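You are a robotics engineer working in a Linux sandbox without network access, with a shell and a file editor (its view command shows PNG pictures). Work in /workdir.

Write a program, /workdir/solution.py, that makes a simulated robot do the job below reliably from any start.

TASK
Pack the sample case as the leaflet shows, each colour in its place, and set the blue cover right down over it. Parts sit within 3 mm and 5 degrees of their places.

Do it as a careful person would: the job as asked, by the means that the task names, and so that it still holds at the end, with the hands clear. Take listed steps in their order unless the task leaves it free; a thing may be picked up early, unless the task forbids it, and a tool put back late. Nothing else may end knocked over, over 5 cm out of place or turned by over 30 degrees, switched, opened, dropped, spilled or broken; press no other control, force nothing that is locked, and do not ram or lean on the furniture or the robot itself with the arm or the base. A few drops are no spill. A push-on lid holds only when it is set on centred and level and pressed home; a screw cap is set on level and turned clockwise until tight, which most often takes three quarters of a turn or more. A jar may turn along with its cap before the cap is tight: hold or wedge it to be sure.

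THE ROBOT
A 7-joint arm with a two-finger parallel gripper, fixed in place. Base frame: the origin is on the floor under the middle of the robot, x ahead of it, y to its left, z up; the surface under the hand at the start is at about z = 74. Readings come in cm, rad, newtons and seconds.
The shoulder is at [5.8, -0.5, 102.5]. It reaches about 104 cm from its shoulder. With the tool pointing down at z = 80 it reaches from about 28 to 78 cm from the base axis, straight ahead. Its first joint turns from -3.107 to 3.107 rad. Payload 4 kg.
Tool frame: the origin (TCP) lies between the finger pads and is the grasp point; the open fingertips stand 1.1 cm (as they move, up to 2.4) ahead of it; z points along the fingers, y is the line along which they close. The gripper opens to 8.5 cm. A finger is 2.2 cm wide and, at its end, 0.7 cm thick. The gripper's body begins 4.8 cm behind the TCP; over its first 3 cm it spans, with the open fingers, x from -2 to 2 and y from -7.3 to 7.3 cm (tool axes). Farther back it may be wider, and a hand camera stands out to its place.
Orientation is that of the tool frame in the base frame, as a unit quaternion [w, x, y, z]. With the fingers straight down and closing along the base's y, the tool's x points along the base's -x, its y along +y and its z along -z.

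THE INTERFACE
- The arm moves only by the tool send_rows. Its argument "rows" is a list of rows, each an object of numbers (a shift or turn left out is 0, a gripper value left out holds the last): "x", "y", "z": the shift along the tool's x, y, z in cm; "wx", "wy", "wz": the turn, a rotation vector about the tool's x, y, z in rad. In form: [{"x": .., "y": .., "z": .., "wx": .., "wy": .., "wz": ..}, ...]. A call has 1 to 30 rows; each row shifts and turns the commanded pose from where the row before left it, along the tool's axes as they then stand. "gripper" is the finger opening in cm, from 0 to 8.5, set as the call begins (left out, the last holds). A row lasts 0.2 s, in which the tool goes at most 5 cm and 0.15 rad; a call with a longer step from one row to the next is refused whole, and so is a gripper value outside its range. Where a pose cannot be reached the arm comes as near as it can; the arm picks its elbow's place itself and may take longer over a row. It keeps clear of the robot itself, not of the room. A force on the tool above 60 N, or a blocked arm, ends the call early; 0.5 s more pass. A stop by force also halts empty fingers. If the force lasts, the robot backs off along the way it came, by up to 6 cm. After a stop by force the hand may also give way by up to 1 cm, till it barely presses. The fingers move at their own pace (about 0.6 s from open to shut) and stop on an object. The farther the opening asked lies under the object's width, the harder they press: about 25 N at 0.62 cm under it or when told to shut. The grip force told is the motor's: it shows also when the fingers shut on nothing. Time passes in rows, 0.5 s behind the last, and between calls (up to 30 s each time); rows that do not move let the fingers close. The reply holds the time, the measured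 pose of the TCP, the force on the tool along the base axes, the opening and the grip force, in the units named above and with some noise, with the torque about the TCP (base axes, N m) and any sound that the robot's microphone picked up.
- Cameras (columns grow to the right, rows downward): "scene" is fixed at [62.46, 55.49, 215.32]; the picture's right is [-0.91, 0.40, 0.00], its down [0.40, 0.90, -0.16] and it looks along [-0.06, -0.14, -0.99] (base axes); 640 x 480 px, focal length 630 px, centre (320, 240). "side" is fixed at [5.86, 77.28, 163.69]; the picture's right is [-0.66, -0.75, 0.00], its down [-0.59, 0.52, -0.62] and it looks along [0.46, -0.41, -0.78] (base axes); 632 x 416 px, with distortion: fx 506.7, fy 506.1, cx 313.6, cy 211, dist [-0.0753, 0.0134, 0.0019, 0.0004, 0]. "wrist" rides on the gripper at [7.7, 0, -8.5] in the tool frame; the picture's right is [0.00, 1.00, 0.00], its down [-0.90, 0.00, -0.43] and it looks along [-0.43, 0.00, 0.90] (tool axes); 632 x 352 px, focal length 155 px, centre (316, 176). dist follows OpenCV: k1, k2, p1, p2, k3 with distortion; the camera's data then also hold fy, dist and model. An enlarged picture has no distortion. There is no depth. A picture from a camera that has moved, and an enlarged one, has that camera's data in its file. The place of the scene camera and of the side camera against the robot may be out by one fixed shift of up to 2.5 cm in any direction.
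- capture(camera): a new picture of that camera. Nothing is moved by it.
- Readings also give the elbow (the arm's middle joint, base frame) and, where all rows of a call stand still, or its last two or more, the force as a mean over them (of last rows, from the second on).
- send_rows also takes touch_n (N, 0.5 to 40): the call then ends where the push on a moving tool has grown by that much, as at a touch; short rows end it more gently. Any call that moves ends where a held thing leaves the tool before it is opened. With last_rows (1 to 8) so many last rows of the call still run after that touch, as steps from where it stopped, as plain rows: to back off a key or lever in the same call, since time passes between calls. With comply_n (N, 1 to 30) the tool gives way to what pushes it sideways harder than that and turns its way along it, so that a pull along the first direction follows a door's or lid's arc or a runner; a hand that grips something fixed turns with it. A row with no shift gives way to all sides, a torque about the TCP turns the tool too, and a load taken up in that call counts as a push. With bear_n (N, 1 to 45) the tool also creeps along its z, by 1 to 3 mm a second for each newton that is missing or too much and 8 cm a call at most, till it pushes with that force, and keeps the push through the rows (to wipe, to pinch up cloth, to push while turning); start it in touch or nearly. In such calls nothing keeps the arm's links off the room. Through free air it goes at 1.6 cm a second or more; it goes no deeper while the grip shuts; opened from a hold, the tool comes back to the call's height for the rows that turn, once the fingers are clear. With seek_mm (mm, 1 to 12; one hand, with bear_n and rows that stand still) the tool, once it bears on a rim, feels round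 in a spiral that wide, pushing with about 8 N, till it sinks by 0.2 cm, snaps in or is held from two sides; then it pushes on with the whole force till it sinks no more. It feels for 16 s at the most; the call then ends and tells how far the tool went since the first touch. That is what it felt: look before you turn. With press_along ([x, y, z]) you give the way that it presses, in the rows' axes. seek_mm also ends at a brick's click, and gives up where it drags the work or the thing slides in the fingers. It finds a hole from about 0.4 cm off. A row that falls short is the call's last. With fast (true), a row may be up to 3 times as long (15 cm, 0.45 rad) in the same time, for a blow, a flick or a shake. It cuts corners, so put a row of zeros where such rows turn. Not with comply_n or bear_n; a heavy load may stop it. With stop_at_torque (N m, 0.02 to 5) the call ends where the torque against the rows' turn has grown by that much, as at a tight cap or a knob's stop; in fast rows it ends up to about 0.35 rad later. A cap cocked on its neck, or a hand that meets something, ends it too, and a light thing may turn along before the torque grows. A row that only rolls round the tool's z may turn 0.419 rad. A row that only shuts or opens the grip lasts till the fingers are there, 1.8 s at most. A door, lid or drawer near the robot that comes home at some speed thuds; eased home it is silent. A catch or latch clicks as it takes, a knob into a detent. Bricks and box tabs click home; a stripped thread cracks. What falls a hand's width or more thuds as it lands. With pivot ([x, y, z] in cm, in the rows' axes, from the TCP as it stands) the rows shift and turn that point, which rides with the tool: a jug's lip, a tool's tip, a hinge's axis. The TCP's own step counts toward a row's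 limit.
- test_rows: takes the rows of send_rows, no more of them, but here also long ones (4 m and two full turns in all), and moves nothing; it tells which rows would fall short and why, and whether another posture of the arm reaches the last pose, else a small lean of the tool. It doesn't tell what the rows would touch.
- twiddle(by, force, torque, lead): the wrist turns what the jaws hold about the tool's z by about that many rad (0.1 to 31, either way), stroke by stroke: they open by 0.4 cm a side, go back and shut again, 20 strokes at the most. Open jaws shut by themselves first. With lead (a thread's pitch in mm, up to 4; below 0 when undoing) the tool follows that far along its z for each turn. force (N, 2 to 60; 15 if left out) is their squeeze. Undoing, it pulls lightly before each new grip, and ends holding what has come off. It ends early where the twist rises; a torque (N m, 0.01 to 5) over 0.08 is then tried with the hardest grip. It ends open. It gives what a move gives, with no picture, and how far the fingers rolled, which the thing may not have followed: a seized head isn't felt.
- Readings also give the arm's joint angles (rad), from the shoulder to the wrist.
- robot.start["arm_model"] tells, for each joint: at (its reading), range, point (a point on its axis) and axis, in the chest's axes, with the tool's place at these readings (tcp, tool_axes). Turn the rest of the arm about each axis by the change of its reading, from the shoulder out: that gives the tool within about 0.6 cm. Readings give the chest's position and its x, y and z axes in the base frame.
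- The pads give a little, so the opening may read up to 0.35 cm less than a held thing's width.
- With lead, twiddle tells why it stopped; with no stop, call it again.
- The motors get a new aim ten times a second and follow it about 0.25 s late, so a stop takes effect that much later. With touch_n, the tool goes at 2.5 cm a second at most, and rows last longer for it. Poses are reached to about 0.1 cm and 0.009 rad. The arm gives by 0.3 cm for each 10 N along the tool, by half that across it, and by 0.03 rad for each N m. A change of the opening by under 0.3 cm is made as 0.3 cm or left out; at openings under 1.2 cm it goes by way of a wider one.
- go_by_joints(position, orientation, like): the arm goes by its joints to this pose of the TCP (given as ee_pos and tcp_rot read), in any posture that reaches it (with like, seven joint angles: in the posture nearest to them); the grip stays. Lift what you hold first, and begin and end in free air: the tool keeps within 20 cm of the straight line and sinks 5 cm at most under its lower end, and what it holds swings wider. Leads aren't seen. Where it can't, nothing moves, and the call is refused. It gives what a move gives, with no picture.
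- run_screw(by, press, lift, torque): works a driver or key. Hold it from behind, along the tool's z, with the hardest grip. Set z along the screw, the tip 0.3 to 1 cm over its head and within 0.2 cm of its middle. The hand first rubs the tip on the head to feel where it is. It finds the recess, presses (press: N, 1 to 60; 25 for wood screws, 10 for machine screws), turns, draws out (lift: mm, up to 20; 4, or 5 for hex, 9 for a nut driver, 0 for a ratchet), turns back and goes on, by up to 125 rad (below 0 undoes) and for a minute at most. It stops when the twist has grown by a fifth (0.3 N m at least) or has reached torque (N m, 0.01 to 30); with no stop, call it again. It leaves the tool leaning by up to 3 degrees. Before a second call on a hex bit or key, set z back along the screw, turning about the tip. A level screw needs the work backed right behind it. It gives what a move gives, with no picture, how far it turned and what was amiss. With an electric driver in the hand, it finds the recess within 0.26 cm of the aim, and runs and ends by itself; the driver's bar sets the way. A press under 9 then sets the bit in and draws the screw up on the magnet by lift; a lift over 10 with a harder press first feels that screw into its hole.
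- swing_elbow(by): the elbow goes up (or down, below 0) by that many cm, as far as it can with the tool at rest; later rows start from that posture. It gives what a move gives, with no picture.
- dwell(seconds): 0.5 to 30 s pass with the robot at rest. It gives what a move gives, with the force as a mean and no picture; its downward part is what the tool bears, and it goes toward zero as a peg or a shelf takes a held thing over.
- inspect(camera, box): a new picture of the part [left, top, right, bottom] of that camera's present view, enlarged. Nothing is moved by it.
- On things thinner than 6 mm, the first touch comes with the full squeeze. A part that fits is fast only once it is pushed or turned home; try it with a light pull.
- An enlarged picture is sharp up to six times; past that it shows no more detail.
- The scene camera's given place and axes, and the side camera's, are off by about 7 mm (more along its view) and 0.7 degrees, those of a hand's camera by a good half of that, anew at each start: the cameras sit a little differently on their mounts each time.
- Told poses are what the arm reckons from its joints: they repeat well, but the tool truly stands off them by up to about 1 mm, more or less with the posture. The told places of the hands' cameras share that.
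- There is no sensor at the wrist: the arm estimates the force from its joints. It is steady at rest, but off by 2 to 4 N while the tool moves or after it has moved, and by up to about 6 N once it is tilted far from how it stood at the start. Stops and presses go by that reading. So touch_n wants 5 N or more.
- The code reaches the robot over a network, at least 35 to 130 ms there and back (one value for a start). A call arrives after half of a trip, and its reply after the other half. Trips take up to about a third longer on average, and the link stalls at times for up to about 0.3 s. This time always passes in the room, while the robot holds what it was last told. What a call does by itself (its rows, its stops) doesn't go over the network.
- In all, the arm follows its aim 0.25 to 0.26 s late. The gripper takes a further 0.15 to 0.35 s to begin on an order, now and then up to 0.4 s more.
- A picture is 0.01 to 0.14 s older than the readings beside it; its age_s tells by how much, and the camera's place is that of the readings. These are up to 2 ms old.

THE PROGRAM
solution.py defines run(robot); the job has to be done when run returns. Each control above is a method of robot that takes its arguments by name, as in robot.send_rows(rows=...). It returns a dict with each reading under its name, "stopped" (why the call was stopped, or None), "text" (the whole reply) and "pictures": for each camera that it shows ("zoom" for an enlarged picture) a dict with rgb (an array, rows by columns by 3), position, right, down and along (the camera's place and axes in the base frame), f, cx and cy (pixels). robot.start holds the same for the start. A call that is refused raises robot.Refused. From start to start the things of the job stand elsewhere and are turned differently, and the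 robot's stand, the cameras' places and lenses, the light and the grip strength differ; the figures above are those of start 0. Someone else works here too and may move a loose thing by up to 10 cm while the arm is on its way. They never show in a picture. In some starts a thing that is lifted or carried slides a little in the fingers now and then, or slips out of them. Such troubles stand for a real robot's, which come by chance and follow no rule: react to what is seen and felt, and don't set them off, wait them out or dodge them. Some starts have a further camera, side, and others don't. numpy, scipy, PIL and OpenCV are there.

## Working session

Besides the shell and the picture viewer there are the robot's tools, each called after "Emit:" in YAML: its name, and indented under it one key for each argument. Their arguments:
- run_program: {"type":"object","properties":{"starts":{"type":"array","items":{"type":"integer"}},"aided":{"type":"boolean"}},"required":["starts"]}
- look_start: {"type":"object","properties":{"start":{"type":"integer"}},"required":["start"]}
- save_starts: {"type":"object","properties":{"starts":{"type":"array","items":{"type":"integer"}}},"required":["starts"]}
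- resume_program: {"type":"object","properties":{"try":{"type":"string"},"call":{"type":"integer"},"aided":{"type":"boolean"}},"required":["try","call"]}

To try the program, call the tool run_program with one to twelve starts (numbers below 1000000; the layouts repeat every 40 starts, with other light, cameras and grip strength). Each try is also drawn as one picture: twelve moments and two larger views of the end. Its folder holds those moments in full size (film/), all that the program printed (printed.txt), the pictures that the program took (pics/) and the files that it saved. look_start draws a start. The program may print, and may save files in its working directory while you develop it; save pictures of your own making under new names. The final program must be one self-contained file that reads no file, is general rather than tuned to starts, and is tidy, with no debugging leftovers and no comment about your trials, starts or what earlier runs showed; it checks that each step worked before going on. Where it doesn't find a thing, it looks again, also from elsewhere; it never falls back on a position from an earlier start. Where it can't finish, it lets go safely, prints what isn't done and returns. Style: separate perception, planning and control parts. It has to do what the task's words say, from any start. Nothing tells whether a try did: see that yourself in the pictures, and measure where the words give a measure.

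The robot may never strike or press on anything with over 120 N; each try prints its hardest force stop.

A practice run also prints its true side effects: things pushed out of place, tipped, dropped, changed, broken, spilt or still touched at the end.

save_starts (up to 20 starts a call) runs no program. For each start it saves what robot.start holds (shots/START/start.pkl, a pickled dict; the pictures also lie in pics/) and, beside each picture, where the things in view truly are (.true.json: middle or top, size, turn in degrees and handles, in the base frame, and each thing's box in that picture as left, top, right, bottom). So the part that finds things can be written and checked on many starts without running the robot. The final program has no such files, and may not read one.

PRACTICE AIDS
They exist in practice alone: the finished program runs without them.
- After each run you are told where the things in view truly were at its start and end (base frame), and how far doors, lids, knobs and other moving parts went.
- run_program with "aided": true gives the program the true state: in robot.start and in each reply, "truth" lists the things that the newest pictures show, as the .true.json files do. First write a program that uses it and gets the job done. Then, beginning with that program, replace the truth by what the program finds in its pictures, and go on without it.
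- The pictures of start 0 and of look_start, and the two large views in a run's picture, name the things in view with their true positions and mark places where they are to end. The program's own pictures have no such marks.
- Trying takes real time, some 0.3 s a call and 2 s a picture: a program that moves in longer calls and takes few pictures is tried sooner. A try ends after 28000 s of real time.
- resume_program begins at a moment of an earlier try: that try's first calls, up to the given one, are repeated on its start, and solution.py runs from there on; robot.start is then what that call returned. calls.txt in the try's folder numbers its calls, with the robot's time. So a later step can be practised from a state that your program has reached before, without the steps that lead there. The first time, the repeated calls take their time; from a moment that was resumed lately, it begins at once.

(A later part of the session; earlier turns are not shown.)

```bash
cd /workdir && cat src/d_scene.py
```

```text
# =============================================================================
# Perception: what is where
# =============================================================================

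ON_ITS_SIDE = turn((np.pi / 2, 0, 0))
# How a thing may rest on a level face: its frame, and the turn after which it looks the same.
RESTS = {
    "case": [(np.eye(4), 2 * np.pi)], "leaflet": [(np.eye(4), 2 * np.pi)],
    "rack": [(np.eye(4), np.pi)], "cover": [(np.eye(4), np.pi)],
    "bobbin": [(np.eye(4), 0), (pose(SIZES["bobbin"][0] / 2 * UP, ON_ITS_SIDE), np.pi)],
    "reel": [(np.eye(4), 0), (pose(SIZES["reel"][0] / 2 * UP, ON_ITS_SIDE), np.pi)],
    "card": [(np.eye(4), np.pi), (pose(SIZES["card"][1] / 2 * UP, ON_ITS_SIDE), 2 * np.pi)]}
SURE = 0.4                                      # the merit from which a fit is believed
# The spreads of the fits of a held thing that has stayed, slid, or swung round between the pads.
STEADY = (0.1, 0.05, 0.01, 0.01, 0.004, 0.01)
SLID = (0.2, 0.05, 0.4, 0.01, 0.004, 0.01)
SWUNG = (0.4, 0.05, 0.4, 0.015, 0.15, 0.015)
# For the check of a packed thing: the spread of its fit, and how far from its place it may be.
SEAT_CHECKS = {"bobbin": ((0.05, 0.05, 0.15, 0.03, 0.03, 0.001), (0.3, 0.3, 0.35, 0.09, 0.09, 0.09)),
               "card": ((0.08, 0.08, 0.15, 0.04, 0.01, 0.02), (0.3, 0.3, 0.35, 0.13, 0.07, 0.09)),
               "reel": ((0.05, 0.05, 0.15, 0.01, 0.01, 0.001), (0.3, 0.3, 0.35, 0.07, 0.07, 0.09)),
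               "cover": ((0.3, 0.3, 0.3, 0.02, 0.02, 0.03), (1.0, 1.0, 0.35, 0.03, 0.02, 0.08))}


def equivalents(kind, frame, overturned=False):
    """The frames in which a thing looks just as it does in frame."""
    frames = [frame @ upright((0, 0, 0), yaw) for yaw in
              np.linspace(0, 2 * np.pi, 24 if kind in LABELS else 2, endpoint=False)]
    if overturned and kind in LABELS:
        frames += [f @ pose(SIZES[kind][2] * UP, np.diag([1.0, -1, -1])) for f in frames]
    return frames


def best_order(colours, names):
    """The order of the names that suits the colours best, and its lead over the next best."""
    misses = {name: [-np.log(likeness(colour, name)) for colour in colours] for name in names}
    costs = sorted((sum(misses[name][i] for i, name in enumerate(order)), order)
                   for order in permutations(names))
    return costs[0][1], costs[1][0] - costs[0][0]


def attitudes(kind):
    """Turns that cover, coarsely, every way in which a thing may have come to rest."""
    most, leans, spins = {"card": (1.57, 80, 24), "cover": (0.6, 25, 64)}.get(kind, (1.57, 150, 1))
    rest, period = RESTS[kind][-1 if kind == "card" else 0]
    for k in range(leans):
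        lean = np.arccos(1 - (1 - np.cos(most)) * k / (leans - 1))
        axes = turn(lean * np.array([np.cos(2.4 * k), np.sin(2.4 * k), 0]))
        for spin in np.arange(0, max(period, 0.01), 2 * np.pi / spins):
            yield pose(axes=axes @ turn(spin * UP) @ rest[:3, :3])


def crossing(first, second):
    """The point nearest to two lines, each given by two points, and the gap between them."""
    ways = np.array([first[1] - first[0], second[0] - second[1]])
    along = np.linalg.lstsq(ways.T, second[0] - first[0], rcond=None)[0]
    ends = first[0] + along[0] * ways[0], second[0] - along[1] * ways[1]
    return (ends[0] + ends[1]) / 2, np.linalg.norm(ends[0] - ends[1])


def candidates(view, shape, rest, period, spots, step):
    """Scored poses of a shape that rests somewhere on a grid of spots."""
    resting = shape.moved(rest)
    shade, _, swatch = resting.swatches[0]
    hub = swatch[:, :3].mean(0)
    size = np.linalg.norm(resting.edges[:, :2] - hub[:2], axis=1).max()
    yaws = np.linspace(0, period, max(1, int(period * size / step / 1.6)), endpoint=False)
    frames = [upright((0, 0, 0), yaw) @ pose((-hub[0], -hub[1], 0)) @ rest for yaw in yaws]
    share = view.sample(view.likeness(shade), view.project(spots + hub[2] * UP))
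    share = cv2.GaussianBlur(share, (0, 0), min(0.3 * size, 2.0) / step)
    count, labels = cv2.connectedComponents((share > 0.25).astype(np.uint8))
    patches = sorted(range(1, count), key=lambda label: -share[labels == label].max())
    return [entry for label in patches[:8]
            for entry in hunt(view, shape, frames, spots[labels == label], step, count=2)]


class Scene:
    """What is known of the things on the table."""

    def __init__(self):
        self.table = NOMINAL_TABLE
        self.area = None                        # half planes round the part of the table in use
        self.leaflet, self.case = Thing("leaflet"), Thing("case")
        self.cover, self.rack = Thing("cover"), Thing("rack")
        self.parts = [Thing(kind, colour) for kind in PALETTE for colour in PALETTE[kind]]
        self.things = [self.leaflet, self.case, self.cover, self.rack, *self.parts]

    def solids(self, *left_out):
        left_out += tuple(part for part in self.parts if part.lost)
        return [solid for thing in self.things if thing not in left_out
                for solid in thing.solids()]

    def still_to_pack(self):
        """The things that are not in their places yet, in the leaflet's order."""
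        parts = sorted(self.parts, key=lambda part: (list(PALETTE).index(part.kind), part.seat or 0))
        return [thing for thing in (*parts, self.cover) if not thing.packed]

    def cover_off_table(self):
        return place(self.cover.frame, self.cover.middle)[2] > self.table + self.cover.middle[2] + 0.4

    def leaning_cards(self):
        return [part for part in self.parts
                if part.kind == "card" and part.packed and lean_of(part.frame) > 0.05]

    def riders(self, thing):
        return [other for other in self.things if other.packed and thing is self.case]

    def covered_by(self, thing):
        return [part for part in self.parts if part.packed and thing is self.cover]

    def put(self, thing, frame):
        for rider in self.riders(thing):
            rider.frame = frame @ inverse(thing.frame) @ rider.frame
        thing.frame, thing.lost = frame, False

    def rack_seats(self):
        return [upright((x, 0, RACK_FLOOR), np.pi / 2) for x in RACK_SLOTS]

    def free_rack_seat(self):
        cards = [part.frame[:3, 3] for part in self.parts if part.kind == "card"]
        return max(self.rack_seats(), key=lambda seat: np.linalg.norm(
            cards - (self.rack.frame @ seat)[:3, 3], axis=1).min())

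    def _looks(self, thing):
        """The thing's shape with what it carries, and the solids of all else."""
        shape, riders = thing.shape, self.riders(thing)
        for rider in riders:
            shape += rider.shape.moved(inverse(thing.frame) @ rider.frame)
        if thing is self.rack:
            for seat in self.rack_seats():
                shape += shape_of("card").moved(seat)
            riders = [part for part in self.parts if part.kind == "card"]
        return shape, self.solids(thing, *riders)

    def _named(self, view, thing, frame):
        """Whether the thing's colour suits what is seen at frame better than its fellows'."""
        if not thing.colour:
            return True
        placed, hiding = thing.shape.moved(frame), [*self.solids(thing), *view.screens]
        points = view.shown(placed.swatches[0][2], placed, hiding)
        points = points[view.frames(points)]
        if not len(points):
            return False
        colour = view.colour_at(points)
        return max(PALETTE[thing.kind], key=lambda name: likeness(colour, name)) == thing.colour

    def _fit_resting(self, views, thing, frame, reach, slack):
        shape, others = self._looks(thing)
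        middle = place(frame, shape.solids[0].frame[:3, 3])
        return fit(views, shape, frame, (1, 1, slack, 0.02 * slack, 0.02 * slack, 0.2), others,
                   reach, pose(middle))

    def _sightings(self, views, thing, near, radius):
        """What looks like the thing resting on the table, best first: score, frame and view."""
        shape, _ = self._looks(thing)
        ticks = np.arange(-radius, radius, thing.grain)
        middle = (0, 0) if near is None else near[:2]
        spots = np.dstack([*np.meshgrid(middle[0] + ticks, middle[1] + ticks),
                           np.full((len(ticks),) * 2, self.table)])
        found = []
        for view in views:
            shown = view.frames(spots[::8, ::8], -40) & (
                np.linalg.norm(spots[::8, ::8] - view.eye, axis=2) < 90)
            if shown.any():
                rows, columns = (slice(max(0, 8 * k.min() - 8), 8 * k.max() + 8)
                                 for k in np.nonzero(shown))
                found += [(score, frame, view) for rest, period in RESTS[thing.kind]
                          for score, frame in candidates(view, shape, rest, period,
                                                         spots[rows, columns], thing.grain)]
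        return sorted(found, key=lambda entry: -entry[0])

    def can_rest(self, thing, frame):
        """Whether the thing, at frame, would lie on something, and not inside anything."""
        skin = place(frame, skin_of(thing.shape.solids, 1.5))
        height = skin[:, 2].min() - self.table
        if thing not in self.parts:
            return height > -1.0
        gap = clearance(skin, self.solids(thing, self.leaflet))
        return (height > -1.0 and -0.75 < gap and min(height, gap) < 0.8
                and clearance(skin, self.leaflet.solids()) > -0.2)

    def search(self, views, thing, near=None, radius=110.0, slack=0.05, sure=SURE):
        """Find a thing that rests on the table. slack is the doubt about the camera's height."""
        best = None
        for _, frame, view in self._sightings(views, thing, near, radius)[:6]:
            result = self._fit_resting([view], thing, frame, 1.5 * thing.grain, slack)
            if (result.merit > (best.merit if best else sure) and result.in_view > 0.5
                    and self._named(view, thing, result.frame)
                    and self.can_rest(thing, result.frame)):
                best = result
        if best:
            self.put(thing, best.frame)
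        return best

    def suspects(self, view, thing, near=None, radius=110.0):
        """Points, likeliest first, in line with which the view may show a thing that has fallen."""
        lookalikes = [solid for other in self.things if other is not thing
                      and (other.shade == thing.shade or other is self.leaflet)
                      for solid in other.solids()]
        points = []
        for score, frame, _ in self._sightings([view], thing, near, radius):
            point = place(frame, thing.middle)
            if (score > 0.1 and view.frames(point) and view.unhidden(point[None], lookalikes, -0.3)[0]
                    and all(np.linalg.norm(point - other) > 2.5 for other in points)):
                points.append(point)
        return points

    def search_fallen(self, views, thing, near):
        """Find a thing that lies near a point in any way at all, from views of several sides."""
        lines = [[(view.eye, point) for point in self.suspects(view, thing, near, 16.0)[:3]]
                 for view in views]
        meetings = [(gap + i + j, point) for first, second in permutations(lines, 2)
                    for (i, a), (j, b) in product(enumerate(first), enumerate(second))
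                    for point, gap in [crossing(a, b)] if gap < 10 * thing.grain
                    and self.table - 1.5 < point[2] < self.table + 16]
        points = []
        for _, point in sorted(meetings, key=lambda meeting: meeting[0]):
            if all(np.linalg.norm(point - other) > 2.0 for other in points):
                points.append(point)
        for point in (*points[:3], near):
            result = self._fit_fallen(views, thing, point)
            if result:
                self.put(thing, self._bedded(views, thing, result).frame)
                return result
        return None

    def _bedded(self, views, thing, result):
        """The fit with the thing flat on the face that it nearly rests on, if that suits too."""
        frame, up = max(((frame, frame[:3, :3] @ rest[2, :3]) for rest, _ in RESTS[thing.kind]
                         for frame in equivalents(thing.kind, result.frame, True)),
                        key=lambda option: option[1][2])
        axes = turn(np.cross(up, UP)) @ frame[:3, :3]
        frame = pose(place(frame, thing.middle), axes) @ pose(-thing.middle)
        lowest = place(frame, skin_of(thing.shape.solids, 0.5))[:, 2].min()
        lift = min(self.table + np.array([0, RACK[2], DECK, SIZES["cover"][2]]) - lowest, key=abs)
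        if up[2] < 0.985 or abs(lift) > 0.3:
            return result
        flat = self._fit_resting(views, thing, raised(frame, lift), 0.3, 0.03)
        return flat if flat.support > result.support - 0.1 else result

    def _fit_fallen(self, views, thing, point):
        shape, others, grain = thing.shape, self.solids(thing), 1.2 * thing.grain
        ticks = grain * np.arange(-7, 8)
        shifts = point + lattice(ticks, ticks, [0]) @ views[0].frame[:3, :3].T
        frames = [attitude @ pose(-thing.middle) for attitude in attitudes(thing.kind)]
        rated = []
        for _, frame in hunt(views[0], shape, frames, shifts, grain, (), 150, 0.1):
            placed, middle = shape.moved(frame), place(frame, thing.middle)
            depths = np.outer(1.3 * ticks, unit(middle - views[0].eye))
            scores = sum(np.sqrt(colour_match(view, placed, depths))
                         * edge_match(view, placed, depths, 0.7 * grain) for view in views)
            rated.append((scores.max(), pose(depths[scores.argmax()]) @ frame))
        frames = [frame for _, frame in sorted(rated, key=lambda entry: -entry[0])[:12]]
        if thing.frame is not None and np.linalg.norm(place(thing.frame, thing.middle) - point) < 3:
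            frames.append(thing.frame)
        results = []
        for frame in frames:
            for reach in (2.0 * grain, 0.8 * grain):
                result = fit(views, shape, frame, (1, 1, 1, 0.2, 0.2, 0.2), others, reach,
                             pose(place(frame, thing.middle)))
                frame = result.frame
            if (result.merit > SURE and result.support > 0.55 and self.can_rest(thing, frame)
                    and self._named(views[0], thing, frame)):
                results.append(result)
        return max(results, key=lambda result: result.merit, default=None)

    def search_all(self, views, things, slack):
        """Search for the things, and tell which of them are still missing."""
        for thing in things:
            if thing.frame is None and thing.kind == "card" and self.rack.frame is not None:
                self.search_rack(views)
            elif thing.frame is None:
                self.search(views, thing, slack=slack)
        return [thing for thing in things if thing.frame is None]

    def search_rack(self, views):
        """Tell which card stands in which slot of the rack."""
        seats = [self.rack.frame @ seat for seat in self.rack_seats()]
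        colours = []
        for seat in seats:
            points = place(seat, lattice((-1.5, -0.5, 0.5, 1.5), [0], (4.6, 5.0, 5.4)))
            shown = [view for view in views if view.frames(points).all()]
            if not shown:
                return
            colours.append(max(shown, key=lambda v: unit(v.eye - points[0])[2]).colour_at(points))
        order, _ = best_order(colours, PALETTE["card"])
        for card in self.parts:
            if card.kind == "card":
                self.put(card, seats[order.index(card.colour)])

    def seems_unmoved(self, view, thing):
        """Whether the thing's colour shows at the place where it was last known to be."""
        return (thing.frame is not None and self.can_rest(thing, thing.frame) and colour_match(
            view, thing.shape.moved(thing.frame), np.zeros((1, 3)), self.solids(thing))[0] > 0.3)

    def share_in_view(self, view, thing):
        shape, others = self._looks(thing)
        points, _, _, seen = view.outline(shape.moved(thing.frame), [*others, *view.screens])
        return (seen & view.frames(points)).sum() / max(len(points), 1)

    def confirm(self, view, thing, reach=0.6):
        """Look for a thing where it is thought to be, and bring that up to date if it is there."""
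        if thing.kind == "card" and lean_of(thing.frame) < 0.3:
            result = fit([view], thing.shape, thing.frame, (0.12, 0.15, 0.03, 0.06, 0.01, 0.04),
                         self.solids(thing), reach)
        else:
            result = self._fit_resting([view], thing, thing.frame, reach, 0.03)
        if result.support < 0.5 or result.in_view < 0.08 or result.merit < 0.8 * SURE:
            return None
        self.put(thing, result.frame)
        return result

    def refine(self, view, thing):
        """Sharpen the place of a thing that was just seen, from a close view of a bit of it.

        Tells whether the view agrees that it is still there.
        """
        shape, others = self._looks(thing)
        result = fit([view], shape, thing.frame, (0.15, 0.15, 0.01, 0.0003, 0.0003, 0.004), others, 0.3)
        if result.support >= 0.5:
            self.put(thing, result.frame)
        return result.support >= 0.5 or result.in_view < 0.05

    def seated(self, views, thing):
        """Whether a thing is seen in its place in the case. Its frame is brought up to date."""
        seat = min(equivalents(thing.kind, self.case.frame @ thing.seat_in_case()),
                   key=lambda frame: np.abs(frame - thing.frame).max())
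        spread, limits = SEAT_CHECKS[thing.kind]
        others = self.solids(thing, *self.covered_by(thing))
        result = max((fit(views, thing.shape, nudged(seat, np.r_[0, 0, 0, lean, 0, 0]), spread,
                          others, 0.5) for lean in ((0, -0.08, 0.08) if thing.kind == "card" else [0])),
                     key=lambda result: result.support)
        if result.support < 0.55 or result.colour < 0.3:
            return False
        thing.frame = result.frame
        error = step_between(seat, result.frame)
        error[2] = max(error[2], 0.0)
        return (np.abs(error) < limits).all()

    def in_hand(self, view, thing, grasp):
        """Where a held thing is: as it was grasped, unless the picture shows it has slid."""
        expected = view.hand @ inverse(grasp.hand)
        pads = pose(place(expected, grasp.contact), view.hand[:3, :3])
        level = pose(pads[:3, 3], hand_axes(hand_angles(pads)[0], 0))
        steady = fit([view], thing.shape, expected, STEADY, (), 0.25, level)
        slid = fit([view], thing.shape, expected, SLID, (), 0.5, level)
        swung = fit([view], thing.shape, expected, SWUNG, (), 0.5, pads)
        if max(steady.support, slid.support, swung.support) < 0.8:
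            ticks = np.arange(-2.0, 2.1, 0.2)
            shifts = lattice(ticks, [0], ticks) @ pads[:3, :3].T
            frames = [nudged(pads, np.r_[0, 0, 0, 0, angle, 0]) @ inverse(pads) @ expected
                      for angle in np.linspace(-0.6, 0.6, 21)]
            for _, frame in hunt(view, thing.shape, frames, shifts, 0.2, view.screens, 3):
                other = fit([view], thing.shape, frame, SWUNG, (), 0.3, pads)
                swung = max(swung, other, key=lambda result: result.evidence)
            for _, frame in hunt(view, thing.shape, [expected], shifts, 0.2, view.screens, 2, 0.3):
                other = fit([view], thing.shape, frame, SLID, (), 0.3, level)
                slid = max(slid, other, key=lambda result: result.evidence)
        return max((0.0, steady), (0.1, slid), (0.22, swung),
                   key=lambda option: option[1].evidence - option[0] * steady.edges)[1]

    def read_leaflet(self, views):
        """Give each part the place that the leaflet draws it in. Tells whether that was clear."""
        result = fit(views, self.leaflet.shape, self.leaflet.frame,
                     (1, 1, 0.3, 0.02, 0.01, 0.05), (), 0.8)
        if result.support < 0.7:
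            return False
        self.leaflet.frame = result.frame
        sheet, grid = result.frame @ SHEET_ON_EASEL, lattice(*[np.linspace(-1, 1, 7)] * 2, [0])
        for kind, (spots, half) in SHEET_PARTS.items():
            colours = []
            for spot in spots:
                points = place(sheet, grid * (*half, 0) + (*spot, 0))
                shown = [view for view in views
                         if (view.frames(points) & view.unhidden(points, view.screens)).all()]
                if not shown:
                    return False
                colours.append(max(shown, key=lambda view: view.focal).colour_at(points))
            order, lead = best_order(colours, PALETTE[kind])
            if lead < 1.0:
                return False
            for part in self.parts:
                if part.kind == kind:
                    part.seat = order.index(part.colour)
        return True


def calibrate(views, scene):
    """The hand camera's true seat, the table's height and the case's pose, from several views."""
    shape, others = scene.case.shape, scene.solids(scene.case)
    sightings = []
    for view in views:
        result = fit([view], shape, scene.case.frame, (2, 2, 2, 0.05, 0.05, 0.1), others, 1.0)
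        result = fit([view], shape, result.frame, (2, 2, 2, 0.05, 0.05, 0.1), others, 0.2)
        if result.support > 0.6 and result.in_view > 0.5:
            doubt = result.doubt + np.diag([0.04] * 3 + [0.0015] * 3) ** 2
            sightings.append((view.told, inverse(view.frame) @ result.frame,
                              np.linalg.inv(np.linalg.cholesky(doubt))))
    if len(sightings) < 3:
        return None

    def misfit(values):
        case = upright(values[6:9], values[9])
        errors = [weight @ step_between(case, nudged(told, values[:6]) @ seen)
                  for told, seen, weight in sightings]
        return np.r_[np.ravel(errors), values[:6] / ([0.6] * 3 + [0.01] * 3), (values[8] - NOMINAL_TABLE) / 0.15]

    guess = np.r_[np.zeros(6), scene.case.frame[:3, 3], yaw_of(scene.case.frame)]
    solution = least_squares(misfit, guess, loss="soft_l1", f_scale=2.0)
    return solution.x[:6], upright(solution.x[6:9], solution.x[9]), np.abs(solution.fun).max()
```

```bash
cd /workdir && cat src/e_plan.py src/f_grasp.py
```

```text
# =============================================================================
# Planning
# =============================================================================


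class Arm:
    """Reach and joint angles of the arm, reckoned with its elbow up."""
    LOW = np.array([-2.9, -2.0, -1.0, 0.33, -2.0, 0.25, -2.85])
    HIGH = np.array([2.9, 2.0, 1.0, 2.42, 2.0, 1.95, 2.85])

    def __init__(self, start):
        model = start["arm_model"]
        joints = np.array(model["point"])
        self.shoulder = np.array([*joints[0, :2], joints[1, 2]]) + start["chest position"]
        self.upper = np.linalg.norm(joints[3] - joints[1])
        self.fore = np.linalg.norm(joints[5] - joints[3])
        self.hand = np.linalg.norm(joints[5] - model["tcp"])

    def polar(self, point):
        x, y = point[:2] - self.shoulder[:2]
        return np.hypot(x, y), np.arctan2(y, x)

    def point(self, radius, azimuth, height):
        return np.array([self.shoulder[0] + radius * np.cos(azimuth),
                         self.shoulder[1] + radius * np.sin(azimuth), height])

    def drawn_in(self, frame, most, least=0.0):
        radius, azimuth = self.polar(frame[:3, 3])
        return pose(self.point(np.clip(radius, least, most), azimuth, frame[2, 3]), frame[:3, :3])

    def joints(self, frames):
        frames = np.asarray(frames).reshape(-1, 4, 4)
        tool_y, tool_z = frames[:, :3, 1], frames[:, :3, 2]
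        wrist = frames[:, :3, 3] - self.hand * tool_z - self.shoulder
        span = np.linalg.norm(wrist, axis=1)
        swing = np.arctan2(wrist[:, 1], wrist[:, 0])
        elbow = np.arccos(np.clip((span ** 2 - self.upper ** 2 - self.fore ** 2)
                                  / (2 * self.upper * self.fore), -1, 1))
        lift = np.arccos(wrist[:, 2] / span) - np.arctan2(self.fore * np.sin(elbow),
                                                          self.upper + self.fore * np.cos(elbow))
        slope = lift + elbow
        forearm = np.stack([np.sin(slope) * np.cos(swing), np.sin(slope) * np.sin(swing),
                            np.cos(slope)], 1)
        sideways = np.stack([-np.sin(swing), np.cos(swing), 0 * swing], 1)
        bend = np.arccos(np.clip((forearm * tool_z).sum(1), -1, 1))
        hinge = unit(np.cross(forearm, tool_z))
        twist = np.arctan2((np.cross(hinge, sideways) * forearm).sum(1), (hinge * sideways).sum(1))
        roll = np.arctan2((np.cross(hinge, tool_y) * tool_z).sum(1), -(hinge * tool_y).sum(1))
        return np.stack([swing, lift, 0 * swing, elbow, twist, bend, roll], 1)

    def ease(self, frames):
        """The least room that any joint has left at any of the frames; below 0 is out of reach."""
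        return self.eases(frames).min()

    def eases(self, frames):
        joints = self.joints(frames)
        return np.minimum(joints - self.LOW, self.HIGH - joints).min(1)

    def follows(self, frames, slack=0.12):
        jumps = np.abs(np.diff(self.joints(frames), axis=0))
        eases = self.eases(frames)
        return eases.min() > min(-slack, eases[0] - 0.01, eases[-1] - 0.01) and (jumps < 1.0).all()


@cache
def finger_skin(opening):
    return skin_of(finger_solids(opening), 0.75)


@cache
def body_skin(opening):
    return skin_of(body_solids(opening) + CAMERA_SOLIDS, 1.6)


def hand_skin(opening):
    opening = round(opening, 1)
    return np.vstack([finger_skin(opening)[::3], body_skin(opening)])


def line(start, end, stride, twist=0.12):
    """Frames along the straight way from start (left out) to end."""
    step = step_between(start, end)
    count = int(np.ceil(max(np.linalg.norm(step[:3]) / stride,
                            np.linalg.norm(step[3:]) / twist, 1)))
    return [nudged(start, step * i / count) for i in range(1, count + 1)]


def eased(start, end):
    """Frames along the straight way from start to end, in small steps at first."""
    step = step_between(start, end)
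    length, gone, frames = np.linalg.norm(step[:3]), 0.0, []
    while gone < length:
        gone = min(gone + np.clip(0.5 * gone, 0.4, 2.0), length)
        frames.append(nudged(start, step * gone / length))
    return frames


def aloft(frame, skin, floor):
    """The frame, raised if need be until all of skin is above floor."""
    return raised(frame, max(0.0, floor - frame[2, 3] - (skin @ frame[2, :3]).min()))


def headroom(points, obstacles, table):
    """How far the points may sink and still pass over the table and the obstacles near them."""
    room = points[:, 2].min() - table - 2.0
    for solid in obstacles:
        heights = corners_of([solid])[:, 2]
        spare = points[:, 2] - heights.max() - 1.0
        low = points[spare < room] * (1, 1, 0)
        near = np.min([solid.distance(low + height * UP)
                       for height in np.linspace(heights.min(), heights.max(), 3)], axis=0) < 2.0
        room = spare[spare < room][near].min(initial=room)
    return room


def skimming(frames, heights):
    """The frames at the heights, but raised where that makes for gentle climbs in good time."""
    steps = np.arange(len(frames))
    apart = np.maximum(np.abs(steps - steps[:, None]) - 1, 0)
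    return [raised(frame, height - frame[2, 3])
            for frame, height in zip(frames, (heights - 2.5 * apart).max(1))]


def sweeps(arm, start, end):
    """The ways round the shoulder from start to end: one for each sense of the wrist's turn."""
    first, last = (np.array([*arm.polar(f[:3, 3]), f[2, 3], *hand_angles(f)]) for f in (start, end))
    change = last - first
    change[3] = wrap(change[3])
    for spin in (change[3], change[3] - np.copysign(2 * np.pi, change[3])):
        change[3] = spin
        length = np.linalg.norm([change[0], change[1] * max(first[0], last[0]), change[2]])
        count = int(np.ceil(max(length / 3.0, np.linalg.norm(change[3:]) / 0.11, 1)))
        states = [first + change * i / count for i in range(1, count + 1)]
        yield [pose(arm.point(*state[:3]), hand_axes(*state[3:])) for state in states]


def routes(arm, start, end, skin, obstacles, floor):
    """Lists of frames that lead round the shoulder from start to end, with skin above floor.

    The direct way comes first, then those nearer to the shoulder, then those with the hand upright.
    """
    floor = min(floor, place(start, skin)[:, 2].min())

    def detour(frame, limit, levelled):
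        if levelled:
            frame = pose(frame[:3, 3], hand_axes(hand_angles(frame)[0], 0))
        return aloft(arm.drawn_in(frame, limit, 36 if levelled else 0), skin, floor)

    def through(stops):
        frames = [start]
        for stop in stops:
            if np.abs(stop - frames[-1]).max() > 1e-6:
                ways = ([aloft(frame, skin, floor) for frame in way]
                        for way in sweeps(arm, frames[-1], stop))
                way = next((way for way in ways if arm.follows([frames[-1], *way])), None)
                if way is None:
                    return None
                frames += way
        return frames[1:] or [end]

    needed = min(1.2, min(clearance(place(frame, skin), obstacles) for frame in (start, end)) - 0.2)
    radius = max(arm.polar(frame[:3, 3])[0] for frame in (start, end))
    for levelled, limit in product((False, True), (200, 72, 66, 60, 52, 44)):
        if limit == 200 or limit < radius:
            frames = through([detour(start, limit, levelled), detour(end, limit, levelled), end])
            if frames and clearance(np.array([place(f, skin) for f in frames]), obstacles) > needed:
                yield frames


def viewpoints(arm, points, distance, obstacles, floor, facing=UP, spin=np.pi):
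    """Hand frames, best first, from which the hand camera has a clear view of the points.

    The camera is to stand about distance from them in the direction facing. spin is the
    wanted yaw of the hand, counted from the way out from the shoulder.
    """
    middle = points.mean(0)
    azimuth = arm.polar(middle)[1]
    options = []
    for swivel, tilt, slope in product(np.radians(np.arange(-165, 166, 15)),
                                       np.radians(np.arange(-70, 31, 10)), (-0.65, -0.4, -0.15)):
        frame = pose(axes=hand_axes(azimuth + np.pi + swivel, tilt))
        sight = (frame @ MOUNT)[:3, :3] @ unit(np.array([0, slope, 1]))
        frame[:3, 3] = middle - distance * sight - place(frame, MOUNT[:3, 3])
        local = place(inverse(frame @ MOUNT), points)
        slopes = local[:, :2] / np.maximum(local[:, 2:], 1e-2)
        cut_off = (np.abs(slopes[:, 0]) > 1.5) | (slopes[:, 1] < -1.05) | (slopes[:, 1] > 0.14)
        options.append((3 * cut_off.mean() + np.linalg.norm(sight + facing)
                        + 0.3 * abs(np.pi + swivel - spin) + 0.2 * abs(slope + 0.4), frame))
    skin = hand_skin(8.5)
    for _, frame in sorted(options, key=lambda option: option[0]):
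        shell = place(frame, skin)
        if (arm.ease(frame) > 0.05 and shell[:, 2].min() > floor
                and clearance(shell, obstacles) > 3.0):
            yield frame


@dataclass(eq=False)
class Grasp:
    """A way to hold a thing. hand is the hand's frame in the thing's frame."""
    hand: np.ndarray
    contact: np.ndarray     # the point of the thing that lies between the pads
    width: float
    approach: float         # the opening on the way to the thing
    release: float          # the opening to let go with
    cost: float


@dataclass
class Grip:
    """A family of grasps with the pads on the same two faces of a thing."""
    axes: np.ndarray        # the turn from the thing's frame to one where the pads close along y
    width: float
    approach: float
    release: float
    bites: tuple            # heights of the contact, each with how far the fingertips pass it
    cost: float = 0.0
    tilts: range = None     # in degrees; for things that have fallen over
    shifts: tuple = (0.0,)  # of the contact, along x


ACROSS, EDGEWAYS, END_TO_END = np.eye(3), turn(np.pi / 2 * UP), ON_ITS_SIDE
UPRIGHT, FROM_THE_SIDE, ALL_ROUND = range(-70, 31, 5), range(-120, -59, 15), range(-180, 180, 15)
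HANDLE_BITES = ((8.2, 0.85), (8.45, 0.6), (8.6, 0.4))
GRIPS = {
    "bobbin": [Grip(ACROSS, 2.6, 4.6, 3.3, ((4.0, 1.3), (4.0, 0.7), (3.7, 0.3))),
               Grip(ACROSS, 2.5, 3.4, 3.4, ((2.6, 0.9), (2.6, 0.4), (4.1, 0.6)), 4.0, FROM_THE_SIDE),
               Grip(END_TO_END, 5.2, 6.2, 6.2, ((2.6, 0.9), (2.6, 0.2)), 5.0, range(1), (0, 0.8))],
    "reel": [Grip(ACROSS, 5.4, 7.2, 6.1, ((1.2, 0.8), (1.4, 0.6), (1.6, 0.4))),
             Grip(ACROSS, 5.4, 6.0, 6.0, ((1.6, 0.4),), 3.0, shifts=(0, -0.7, 0.7))],
    "card": [Grip(ACROSS, 0.7, 2.3, 1.25, ((4.7, 0.9), (4.8, 0.5))),
             Grip(EDGEWAYS, 5.0, 6.6, 5.7, ((4.5, 1.0), (4.3, 0.4), (3.9, -0.4), (3.7, -0.7)), 3.0),
             Grip(EDGEWAYS, 5.0, 5.7, 5.7, ((3.3, 0.1), (5.1, 0.1), (0.8, 0.1)), 8.0, ALL_ROUND),
             Grip(END_TO_END, 5.6, 6.3, 6.3, ((2.8, 0.1),), 9.0, ALL_ROUND, (0, -2.0, 2.0))],
    "cover": [Grip(ACROSS, 1.8, 4.2, 3.2, HANDLE_BITES),
              Grip(EDGEWAYS, 7.0, 8.5, 8.2, HANDLE_BITES, 0.6)]}
HOVER = 9.0
ROOMY, TIGHT = 0.05, -0.45      # the least room for the hand: as a rule, and as a last resort


@cache
def grasps_of(kind):
    grasps = []
    for grip in GRIPS[kind]:
        for (rank, (height, bite)), tilt, shift in product(enumerate(grip.bites),
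                                                           grip.tilts or UPRIGHT, grip.shifts):
            axes, contact = grip.axes @ hand_axes(0, np.radians(tilt)), np.array([shift, 0, height])
            slant = 0 if grip.tilts else (abs(tilt) / 40) ** 1.5 * (1 + (tilt > 0))
            grasps.append(Grasp(pose(contact - (fingertip(grip.width) - bite) * axes[:, 2], axes),
                                contact, grip.width, grip.approach, grip.release,
                                grip.cost + 0.35 * rank + slant + 0.3 * abs(shift)))
    return sorted(grasps, key=lambda grasp: grasp.cost)


def centred(hold, grasp):
    """A thing's frame in the hand's frame, as the closing pads will leave it."""
    planned = inverse(grasp.hand)
    contact = place(hold, grasp.contact) * (1, 0, 1)
    squared = np.cross(hold[:3, :3] @ planned[1, :3], (0, 1, 0))
    axes = turn(squared) @ hold[:3, :3]
    return pose(contact - axes @ grasp.contact, axes)


class Planner:
    """Chooses how to hold a thing so that it can be both picked up and set down."""

    def __init__(self, arm, scene):
        self.arm, self.scene = arm, scene
        self.least_room = ROOMY

    def _room(self, hand, grasp, thing_frame, thing, picking):
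        """The least gap that the fingers and the hand leave, on their way down and closing."""
        table, others = self.scene.table, self.scene.solids(thing, *self.scene.covered_by(thing))
        own = [solid.moved(thing_frame) for solid in thing.shape.solids]
        opening = grasp.approach if picking else grasp.release
        tips = place(hand, finger_skin(grasp.width))
        fingers, body = place(hand, finger_skin(opening)), place(hand, body_skin(opening))
        below = min(tips[:, 2].min() - table + 0.1, (body[:, 2].min() - table) / 3)
        if below < 0.3:
            return 3 * below - 0.9
        falling = np.vstack([fingers + lift * UP for lift in (0, 1.5, 3)])
        if (picking and thing.kind == "cover" and own[0].distance(tips).min() < 0.2
                or clearance(falling, own) < (0.1 if picking else -0.1)):
            return -1.0
        beside = [solid for solid in others if solid.frame[2, 3] > table + DECK + 0.5]
        low = [solid for solid in others if solid.frame[2, 3] <= table + DECK + 0.5]
        return min(clearance(np.vstack([tips, falling]), beside),
                   3 * clearance(np.vstack([tips, falling]), low) - 0.4,
                   clearance(np.vstack([body, body + HOVER * UP]), others + own) - 0.4)

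    def best_stance(self, thing, grasp, frames, picking=False):
        """Of the thing's frames, the one where the hand takes the grasp most easily: cost, frame."""
        hands = np.array(frames) @ grasp.hand
        above = hands + pose(HOVER * UP) - np.eye(4)
        eases = np.minimum(self.arm.eases(hands), self.arm.eases(above))
        costs = (3 * np.maximum(0.3 - eases, 0) + 0.08 * np.abs(self.arm.joints(hands)[:, 6])
                 + 1.5 * np.arccos(np.clip(-hands[:, 2, 2], -1, 1)) ** 4 + 8 * hands[:, 2, 1] ** 2)
        best = np.inf, None
        for k in np.argsort(costs):
            if eases[k] > -0.1 and abs(hands[k, 2, 1]) < 0.65 and costs[k] < best[0]:
                room = self._room(hands[k], grasp, frames[k], thing, picking)
                cost = costs[k] + 1.2 * np.exp(-room / 0.5)
                if room > self.least_room and cost < best[0]:
                    best = cost, frames[k]
        return best

    def vantage(self, thing, grasp, holder, over):
        """A hand frame at or near over from which the camera sees holder past the held thing."""
        load = [solid.moved(inverse(grasp.hand)) for solid in thing.shape.solids]
        screens = load + finger_solids(grasp.width) + body_solids(grasp.width)[:6]
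        skin = np.vstack([skin_of(load, 3.0), hand_skin(grasp.width)])
        base = holder.solids()[0]
        face = place(base.frame, base.half * lattice(np.linspace(-1, 1, 7), np.linspace(-1, 1, 5), [1]))
        enough = 0.7 if thing is self.scene.cover else 0.25
        options = [(-1.0, over)]
        for shift in (np.zeros(3), *np.vstack([reach * spokes(12) for reach in (7, 14, 19, 24)])):
            frame = pose(over[:3, 3] + shift, over[:3, :3])
            if not shift.any() or self.arm.ease(frame) > 0 and clearance(
                    place(frame, skin), self.scene.leaflet.solids()) > 2:
                points = place(inverse(frame), face)
                local = place(inverse(MOUNT), points)
                seen = (np.abs(local[:, :2]) < (1.9, 1.1) * local[:, 2:]).all(1)
                for solid in screens:
                    seen &= ~solid.hides(MOUNT[:3, 3], points, 0.3)
                options.append((min(seen.mean(), enough) - 0.01 * np.linalg.norm(shift), frame))
        return max(options, key=lambda option: option[0])[1]

    def transfer(self, thing, goal):
        """The cheapest grasp that brings a thing straight to goal, and the thing's frame for it."""
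        starts, goals = equivalents(thing.kind, thing.frame, True), equivalents(thing.kind, goal)
        least, best = np.inf, None
        for grasp in grasps_of(thing.kind):
            if grasp.cost < least:
                taking, taken = self.best_stance(thing, grasp, starts, picking=True)
                if grasp.cost + taking < least:
                    cost = grasp.cost + taking + self.best_stance(thing, grasp, goals)[0]
                    if cost < least:
                        least, best = cost, (grasp, taken, None)
        return best

    def _free_spots(self, thing):
        """The handiest few spots of the table with room for the thing: its frames at each."""
        scene, picked = self.scene, []
        others = scene.solids(thing)
        for rest, period in RESTS[thing.kind][:1 if thing.kind == "reel" else None]:
            skin, spots = place(rest, skin_of(thing.shape.solids, 3.0)), []
            for radius, azimuth in product(range(40, 80, 4), np.arange(-2, 2, 0.08)):
                spot, rooms = self.arm.point(radius, azimuth, scene.table), {}
                for yaw in np.arange(0, max(period, 0.1), np.pi / 8):
                    points = place(upright(spot, yaw), skin)
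                    if (points[:, :2] @ scene.area[:, :2].T + scene.area[:, 2] < 0).all():
                        rooms[yaw] = clearance(points, others)
                frames = [upright(spot, yaw) @ rest for yaw in rooms if rooms[yaw] > 2.0]
                if frames:
                    spots.append((abs(radius - 57) / 5 - min(max(rooms.values()), 8), spot, frames))
            spots.sort(key=lambda entry: entry[0])
            for _ in range(6):
                if spots:
                    picked.append(spots[0][2])
                    spots = [e for e in spots if np.linalg.norm(e[1] - spots[0][1]) > 8]
        return picked

    def parking(self, thing, grasp, held):
        """The thing's frame at a free spot, for setting it down: at rest, or else just as held."""
        spots = self._free_spots(thing)
        for spot in spots:
            frames = [f for frame in spot for f in equivalents(thing.kind, frame, True)]
            frame = self.best_stance(thing, grasp, frames)[1]
            if frame is not None:
                return frame
        skin = np.vstack([corners_of(thing.shape.solids), place(grasp.hand, hand_skin(grasp.width))])
        for spot in spots:
            frame = aloft(pose(spot[0][:3, 3] - 20 * UP, held[:3, :3]), skin, self.scene.table)
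            if self.arm.ease(frame @ grasp.hand) > -0.1:
                return frame
        raise Trouble(f"there is no room to set the {thing} down")

    def fingertips_on(self, card):
        """A hand frame that puts the shut fingertips on the middle of a standing card's top."""
        standing = upright(card.frame[:3, 3], yaw_of(card.frame))
        for grasp, frame in product(grasps_of("card"), equivalents("card", standing)):
            axes = (frame @ grasp.hand)[:3, :3]
            tips = finger_skin(0.0) @ axes.T
            lowest = tips[tips[:, 2] < tips[:, 2].min() + 0.01].mean(0)
            hand = pose(place(card.frame, 2 * card.middle) - lowest, axes)
            if grasp.width < 1 and self.arm.ease([hand, raised(hand, HOVER)]) > 0:
                return hand
        raise Trouble(f"the {card} is out of reach")

    def _usable(self, thing, grasps, frames, picking=False):
        """Those of the grasps that suit the thing in one of the frames: cost, grasp and frame."""
        frames = [f for frame in frames for f in equivalents(thing.kind, frame, True)]
        for before, grasp, *_ in grasps:
            cost, frame = self.best_stance(thing, grasp, frames, picking)
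            if frame is not None:
                yield before + cost, grasp, frame

    def stopover(self, thing, goal):
        """A move to a free spot that leads on to goal: the grasp, and the thing's two frames.

        If no one such move is enough, it leads on to a spot where the thing can stand upright.
        """
        def cheapest(options):
            return sorted(options, key=lambda option: option[0])

        grasps, spots = [(g.cost, g) for g in grasps_of(thing.kind)], self._free_spots(thing)
        takings = cheapest(self._usable(thing, grasps, [thing.frame], True))
        for goals in ([goal], sum(spots[:2], [])) if takings and spots else ():
            settings = cheapest(self._usable(thing, grasps, goals))
            for spot in spots:
                ways = []
                for frame in spot:
                    there = next(self._usable(thing, takings, [frame]), None)
                    onward = there and next(self._usable(thing, settings, [frame], True), None)
                    if onward:
                        ways.append((there[0] + onward[0], there[1], frame))
                if ways:
                    _, grasp, frame = cheapest(ways)[0]
                    return grasp, next(t[2] for t in takings if t[1] is grasp), frame
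        return None

    def next_move(self, thing, direct=True):
        """The grasp, the thing's frame for it, and a stopover if it cannot go straight home."""
        goal = self.scene.case.frame @ thing.seat_in_case()
        for self.least_room in (ROOMY, TIGHT):
            move = direct and self.transfer(thing, goal) or self.stopover(thing, goal)
            if move:
                return move
        raise Trouble(f"the {thing} is out of reach")
```

```bash
cd /workdir && cat src/g_control.py
```

```text
# =============================================================================
# Control
# =============================================================================


class Hand:
    """Moves the tool and takes pictures. Keeps track of the pose that was last commanded."""
    ROW_KEYS = ("x", "y", "z", "wx", "wy", "wz")

    def __init__(self, robot, arm):
        self.robot, self.arm = robot, arm
        self.reading = robot.start
        self.mount_error = np.zeros(6)
        # The camera's told pose is finer than the tool's; the tool's is kept in step with it.
        self.shift, self.skew = np.zeros(3), np.eye(3)
        self.aim = self.frame
        self.lens = robot.start["pictures"]["wrist"]
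        self.size = np.array(self.lens["rgb"].shape[1::-1])
        self.window = [int(v) for v in np.tile(self.size, 2) * (0.25, 0.06, 0.75, 0.56)]

    @property
    def frame(self):
        w, x, y, z = self.reading["tcp_rot"]
        return pose(self.reading["ee_pos"] + self.shift,
                    self.skew @ Rotation.from_quat([x, y, z, w]).as_matrix())

    @property
    def opening(self):
        return float(np.clip(self.reading["width"], 0.0, 8.5))

    def elbow_up(self):
        apart = wrap(self.reading["joint angles"] - self.arm.joints(self.frame)[0])
        return np.abs(apart).max() < 1.0

    def _rows(self, frames):
        return [dict(zip(self.ROW_KEYS, map(float, step_between(a, b))))
                for a, b in zip([self.aim, *frames], frames)]

    def _send(self, frames, **options):
        self.reading = self.robot.send_rows(rows=self._rows(frames), **options)
        if self.reading["stopped"]:
            self.aim = self.frame
        else:
            self.aim = frames[-1]
        if "left the tool" in (self.reading["stopped"] or ""):
            raise Trouble("what the fingers held has slipped out")
        return self.reading["stopped"]

    def _settle_aim(self):
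        error = step_between(self.aim, self.frame)
        astray = np.linalg.norm(error[:3]) > 0.4 or np.linalg.norm(error[3:]) > 0.03
        self.aim = nudged(self.aim, error * (1.0 if astray else 0.4))
        if np.linalg.norm(error[:3]) > 1.5:
            raise Trouble("the arm fell short")

    def can_follow(self, frames):
        frames = frames[::-1][::int(np.ceil(len(frames) / 30))][::-1]
        return "would fall short" not in self.robot.test_rows(rows=self._rows(frames))["text"]

    def follow(self, frames, **options):
        """Go through frames in free air."""
        for first in range(0, len(frames), 30):
            stopped = self._send(frames[first:first + 30], **options)
            if stopped:
                raise Trouble(stopped)
            if first + 30 >= len(frames) or np.abs(self.aim - self.frame).max() > 1.5:
                self._settle_aim()

    def go(self, target, stride=2.0, **options):
        self.follow(line(self.aim, target, stride), **options)

    def feel(self, target, force, stride):
        """Go straight to target and tell whether something was touched on the way."""
        start = self.aim
        frames = line(start, target, stride)
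        for first in range(0, len(frames), 30):
            if self._send(frames[first:first + 30], touch_n=force):
                way = unit(target[:3, 3] - start[:3, 3])
                gone = (self.frame[:3, 3] - start[:3, 3]) @ way
                self.aim = pose(start[:3, 3] + gone * way, target[:3, :3])
                if np.linalg.norm(self.aim[:3, 3] - self.frame[:3, 3]) > 0.3:
                    self.aim = self.frame
                return True
        if np.abs(self.aim - self.frame).max() < 0.15:
            self._settle_aim()
        return False

    def seek(self, force, width_mm):
        """Bear down, and feel round in a spiral till the held thing sinks into its seat."""
        self._send([self.aim] * 3, bear_n=force, seek_mm=width_mm,
                   press_along=(-UP @ self.aim[:3, :3]).tolist())
        self.aim = self.frame

    def wait(self, seconds):
        self.reading = self.robot.dwell(seconds=seconds)

    def grip(self, opening):
        self._send([self.aim], gripper=float(opening))

    def swing_to(self, target):
        """Go to target by the joints, which also brings the elbow up. Tells whether it could."""
        x, y, z, w = Rotation.from_matrix(self.skew.T @ target[:3, :3]).as_quat()
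        try:
            self.reading = self.robot.go_by_joints(
                position=(target[:3, 3] - self.shift).tolist(),
                orientation=[float(w), float(x), float(y), float(z)],
                like=self.arm.joints(target)[0].tolist())
        except self.robot.Refused:
            return False
        self.aim = target
        self._settle_aim()
        if self.reading["stopped"]:
            raise Trouble(self.reading["stopped"])
        return True

    def picture(self, points=None, box=None):
        """A picture from the hand camera, enlarged to the points or the box if given."""
        if points is not None:
            box = self._box_round(points)
        if box is None:
            picture = self.robot.capture(camera="wrist")["pictures"]["wrist"]
        else:
            picture = self.robot.inspect(camera="wrist", box=box)["pictures"]["zoom"]
        view = View(picture, self.mount_error, self.opening)
        before = self.frame
        shift, skew = view.hand[:3, 3] - before[:3, 3], (view.hand @ inverse(before))[:3, :3]
        self.shift, self.skew = self.shift + shift, skew @ self.skew
        self.aim = pose(self.aim[:3, 3] + shift, skew @ self.aim[:3, :3])
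        return view

    def _box_round(self, points):
        lens, size = self.lens, self.size
        local = place(inverse(nudged(self.frame @ MOUNT, self.mount_error)), points)
        pixels = [lens["cx"], lens["cy"]] + lens["f"] * local[:, :2] / np.maximum(local[:, 2:], 0.1)
        low, high = np.clip(pixels.min(0) - 5, 0, size), np.clip(pixels.max(0) + 5, 0, size)
        extent = size * np.clip(((high - low) / size).max(), 1 / 6, 1)
        corner = np.clip((low + high - extent) / 2, 0, size - extent)
        return [int(round(v)) for v in (*corner, *(corner + extent))]
```

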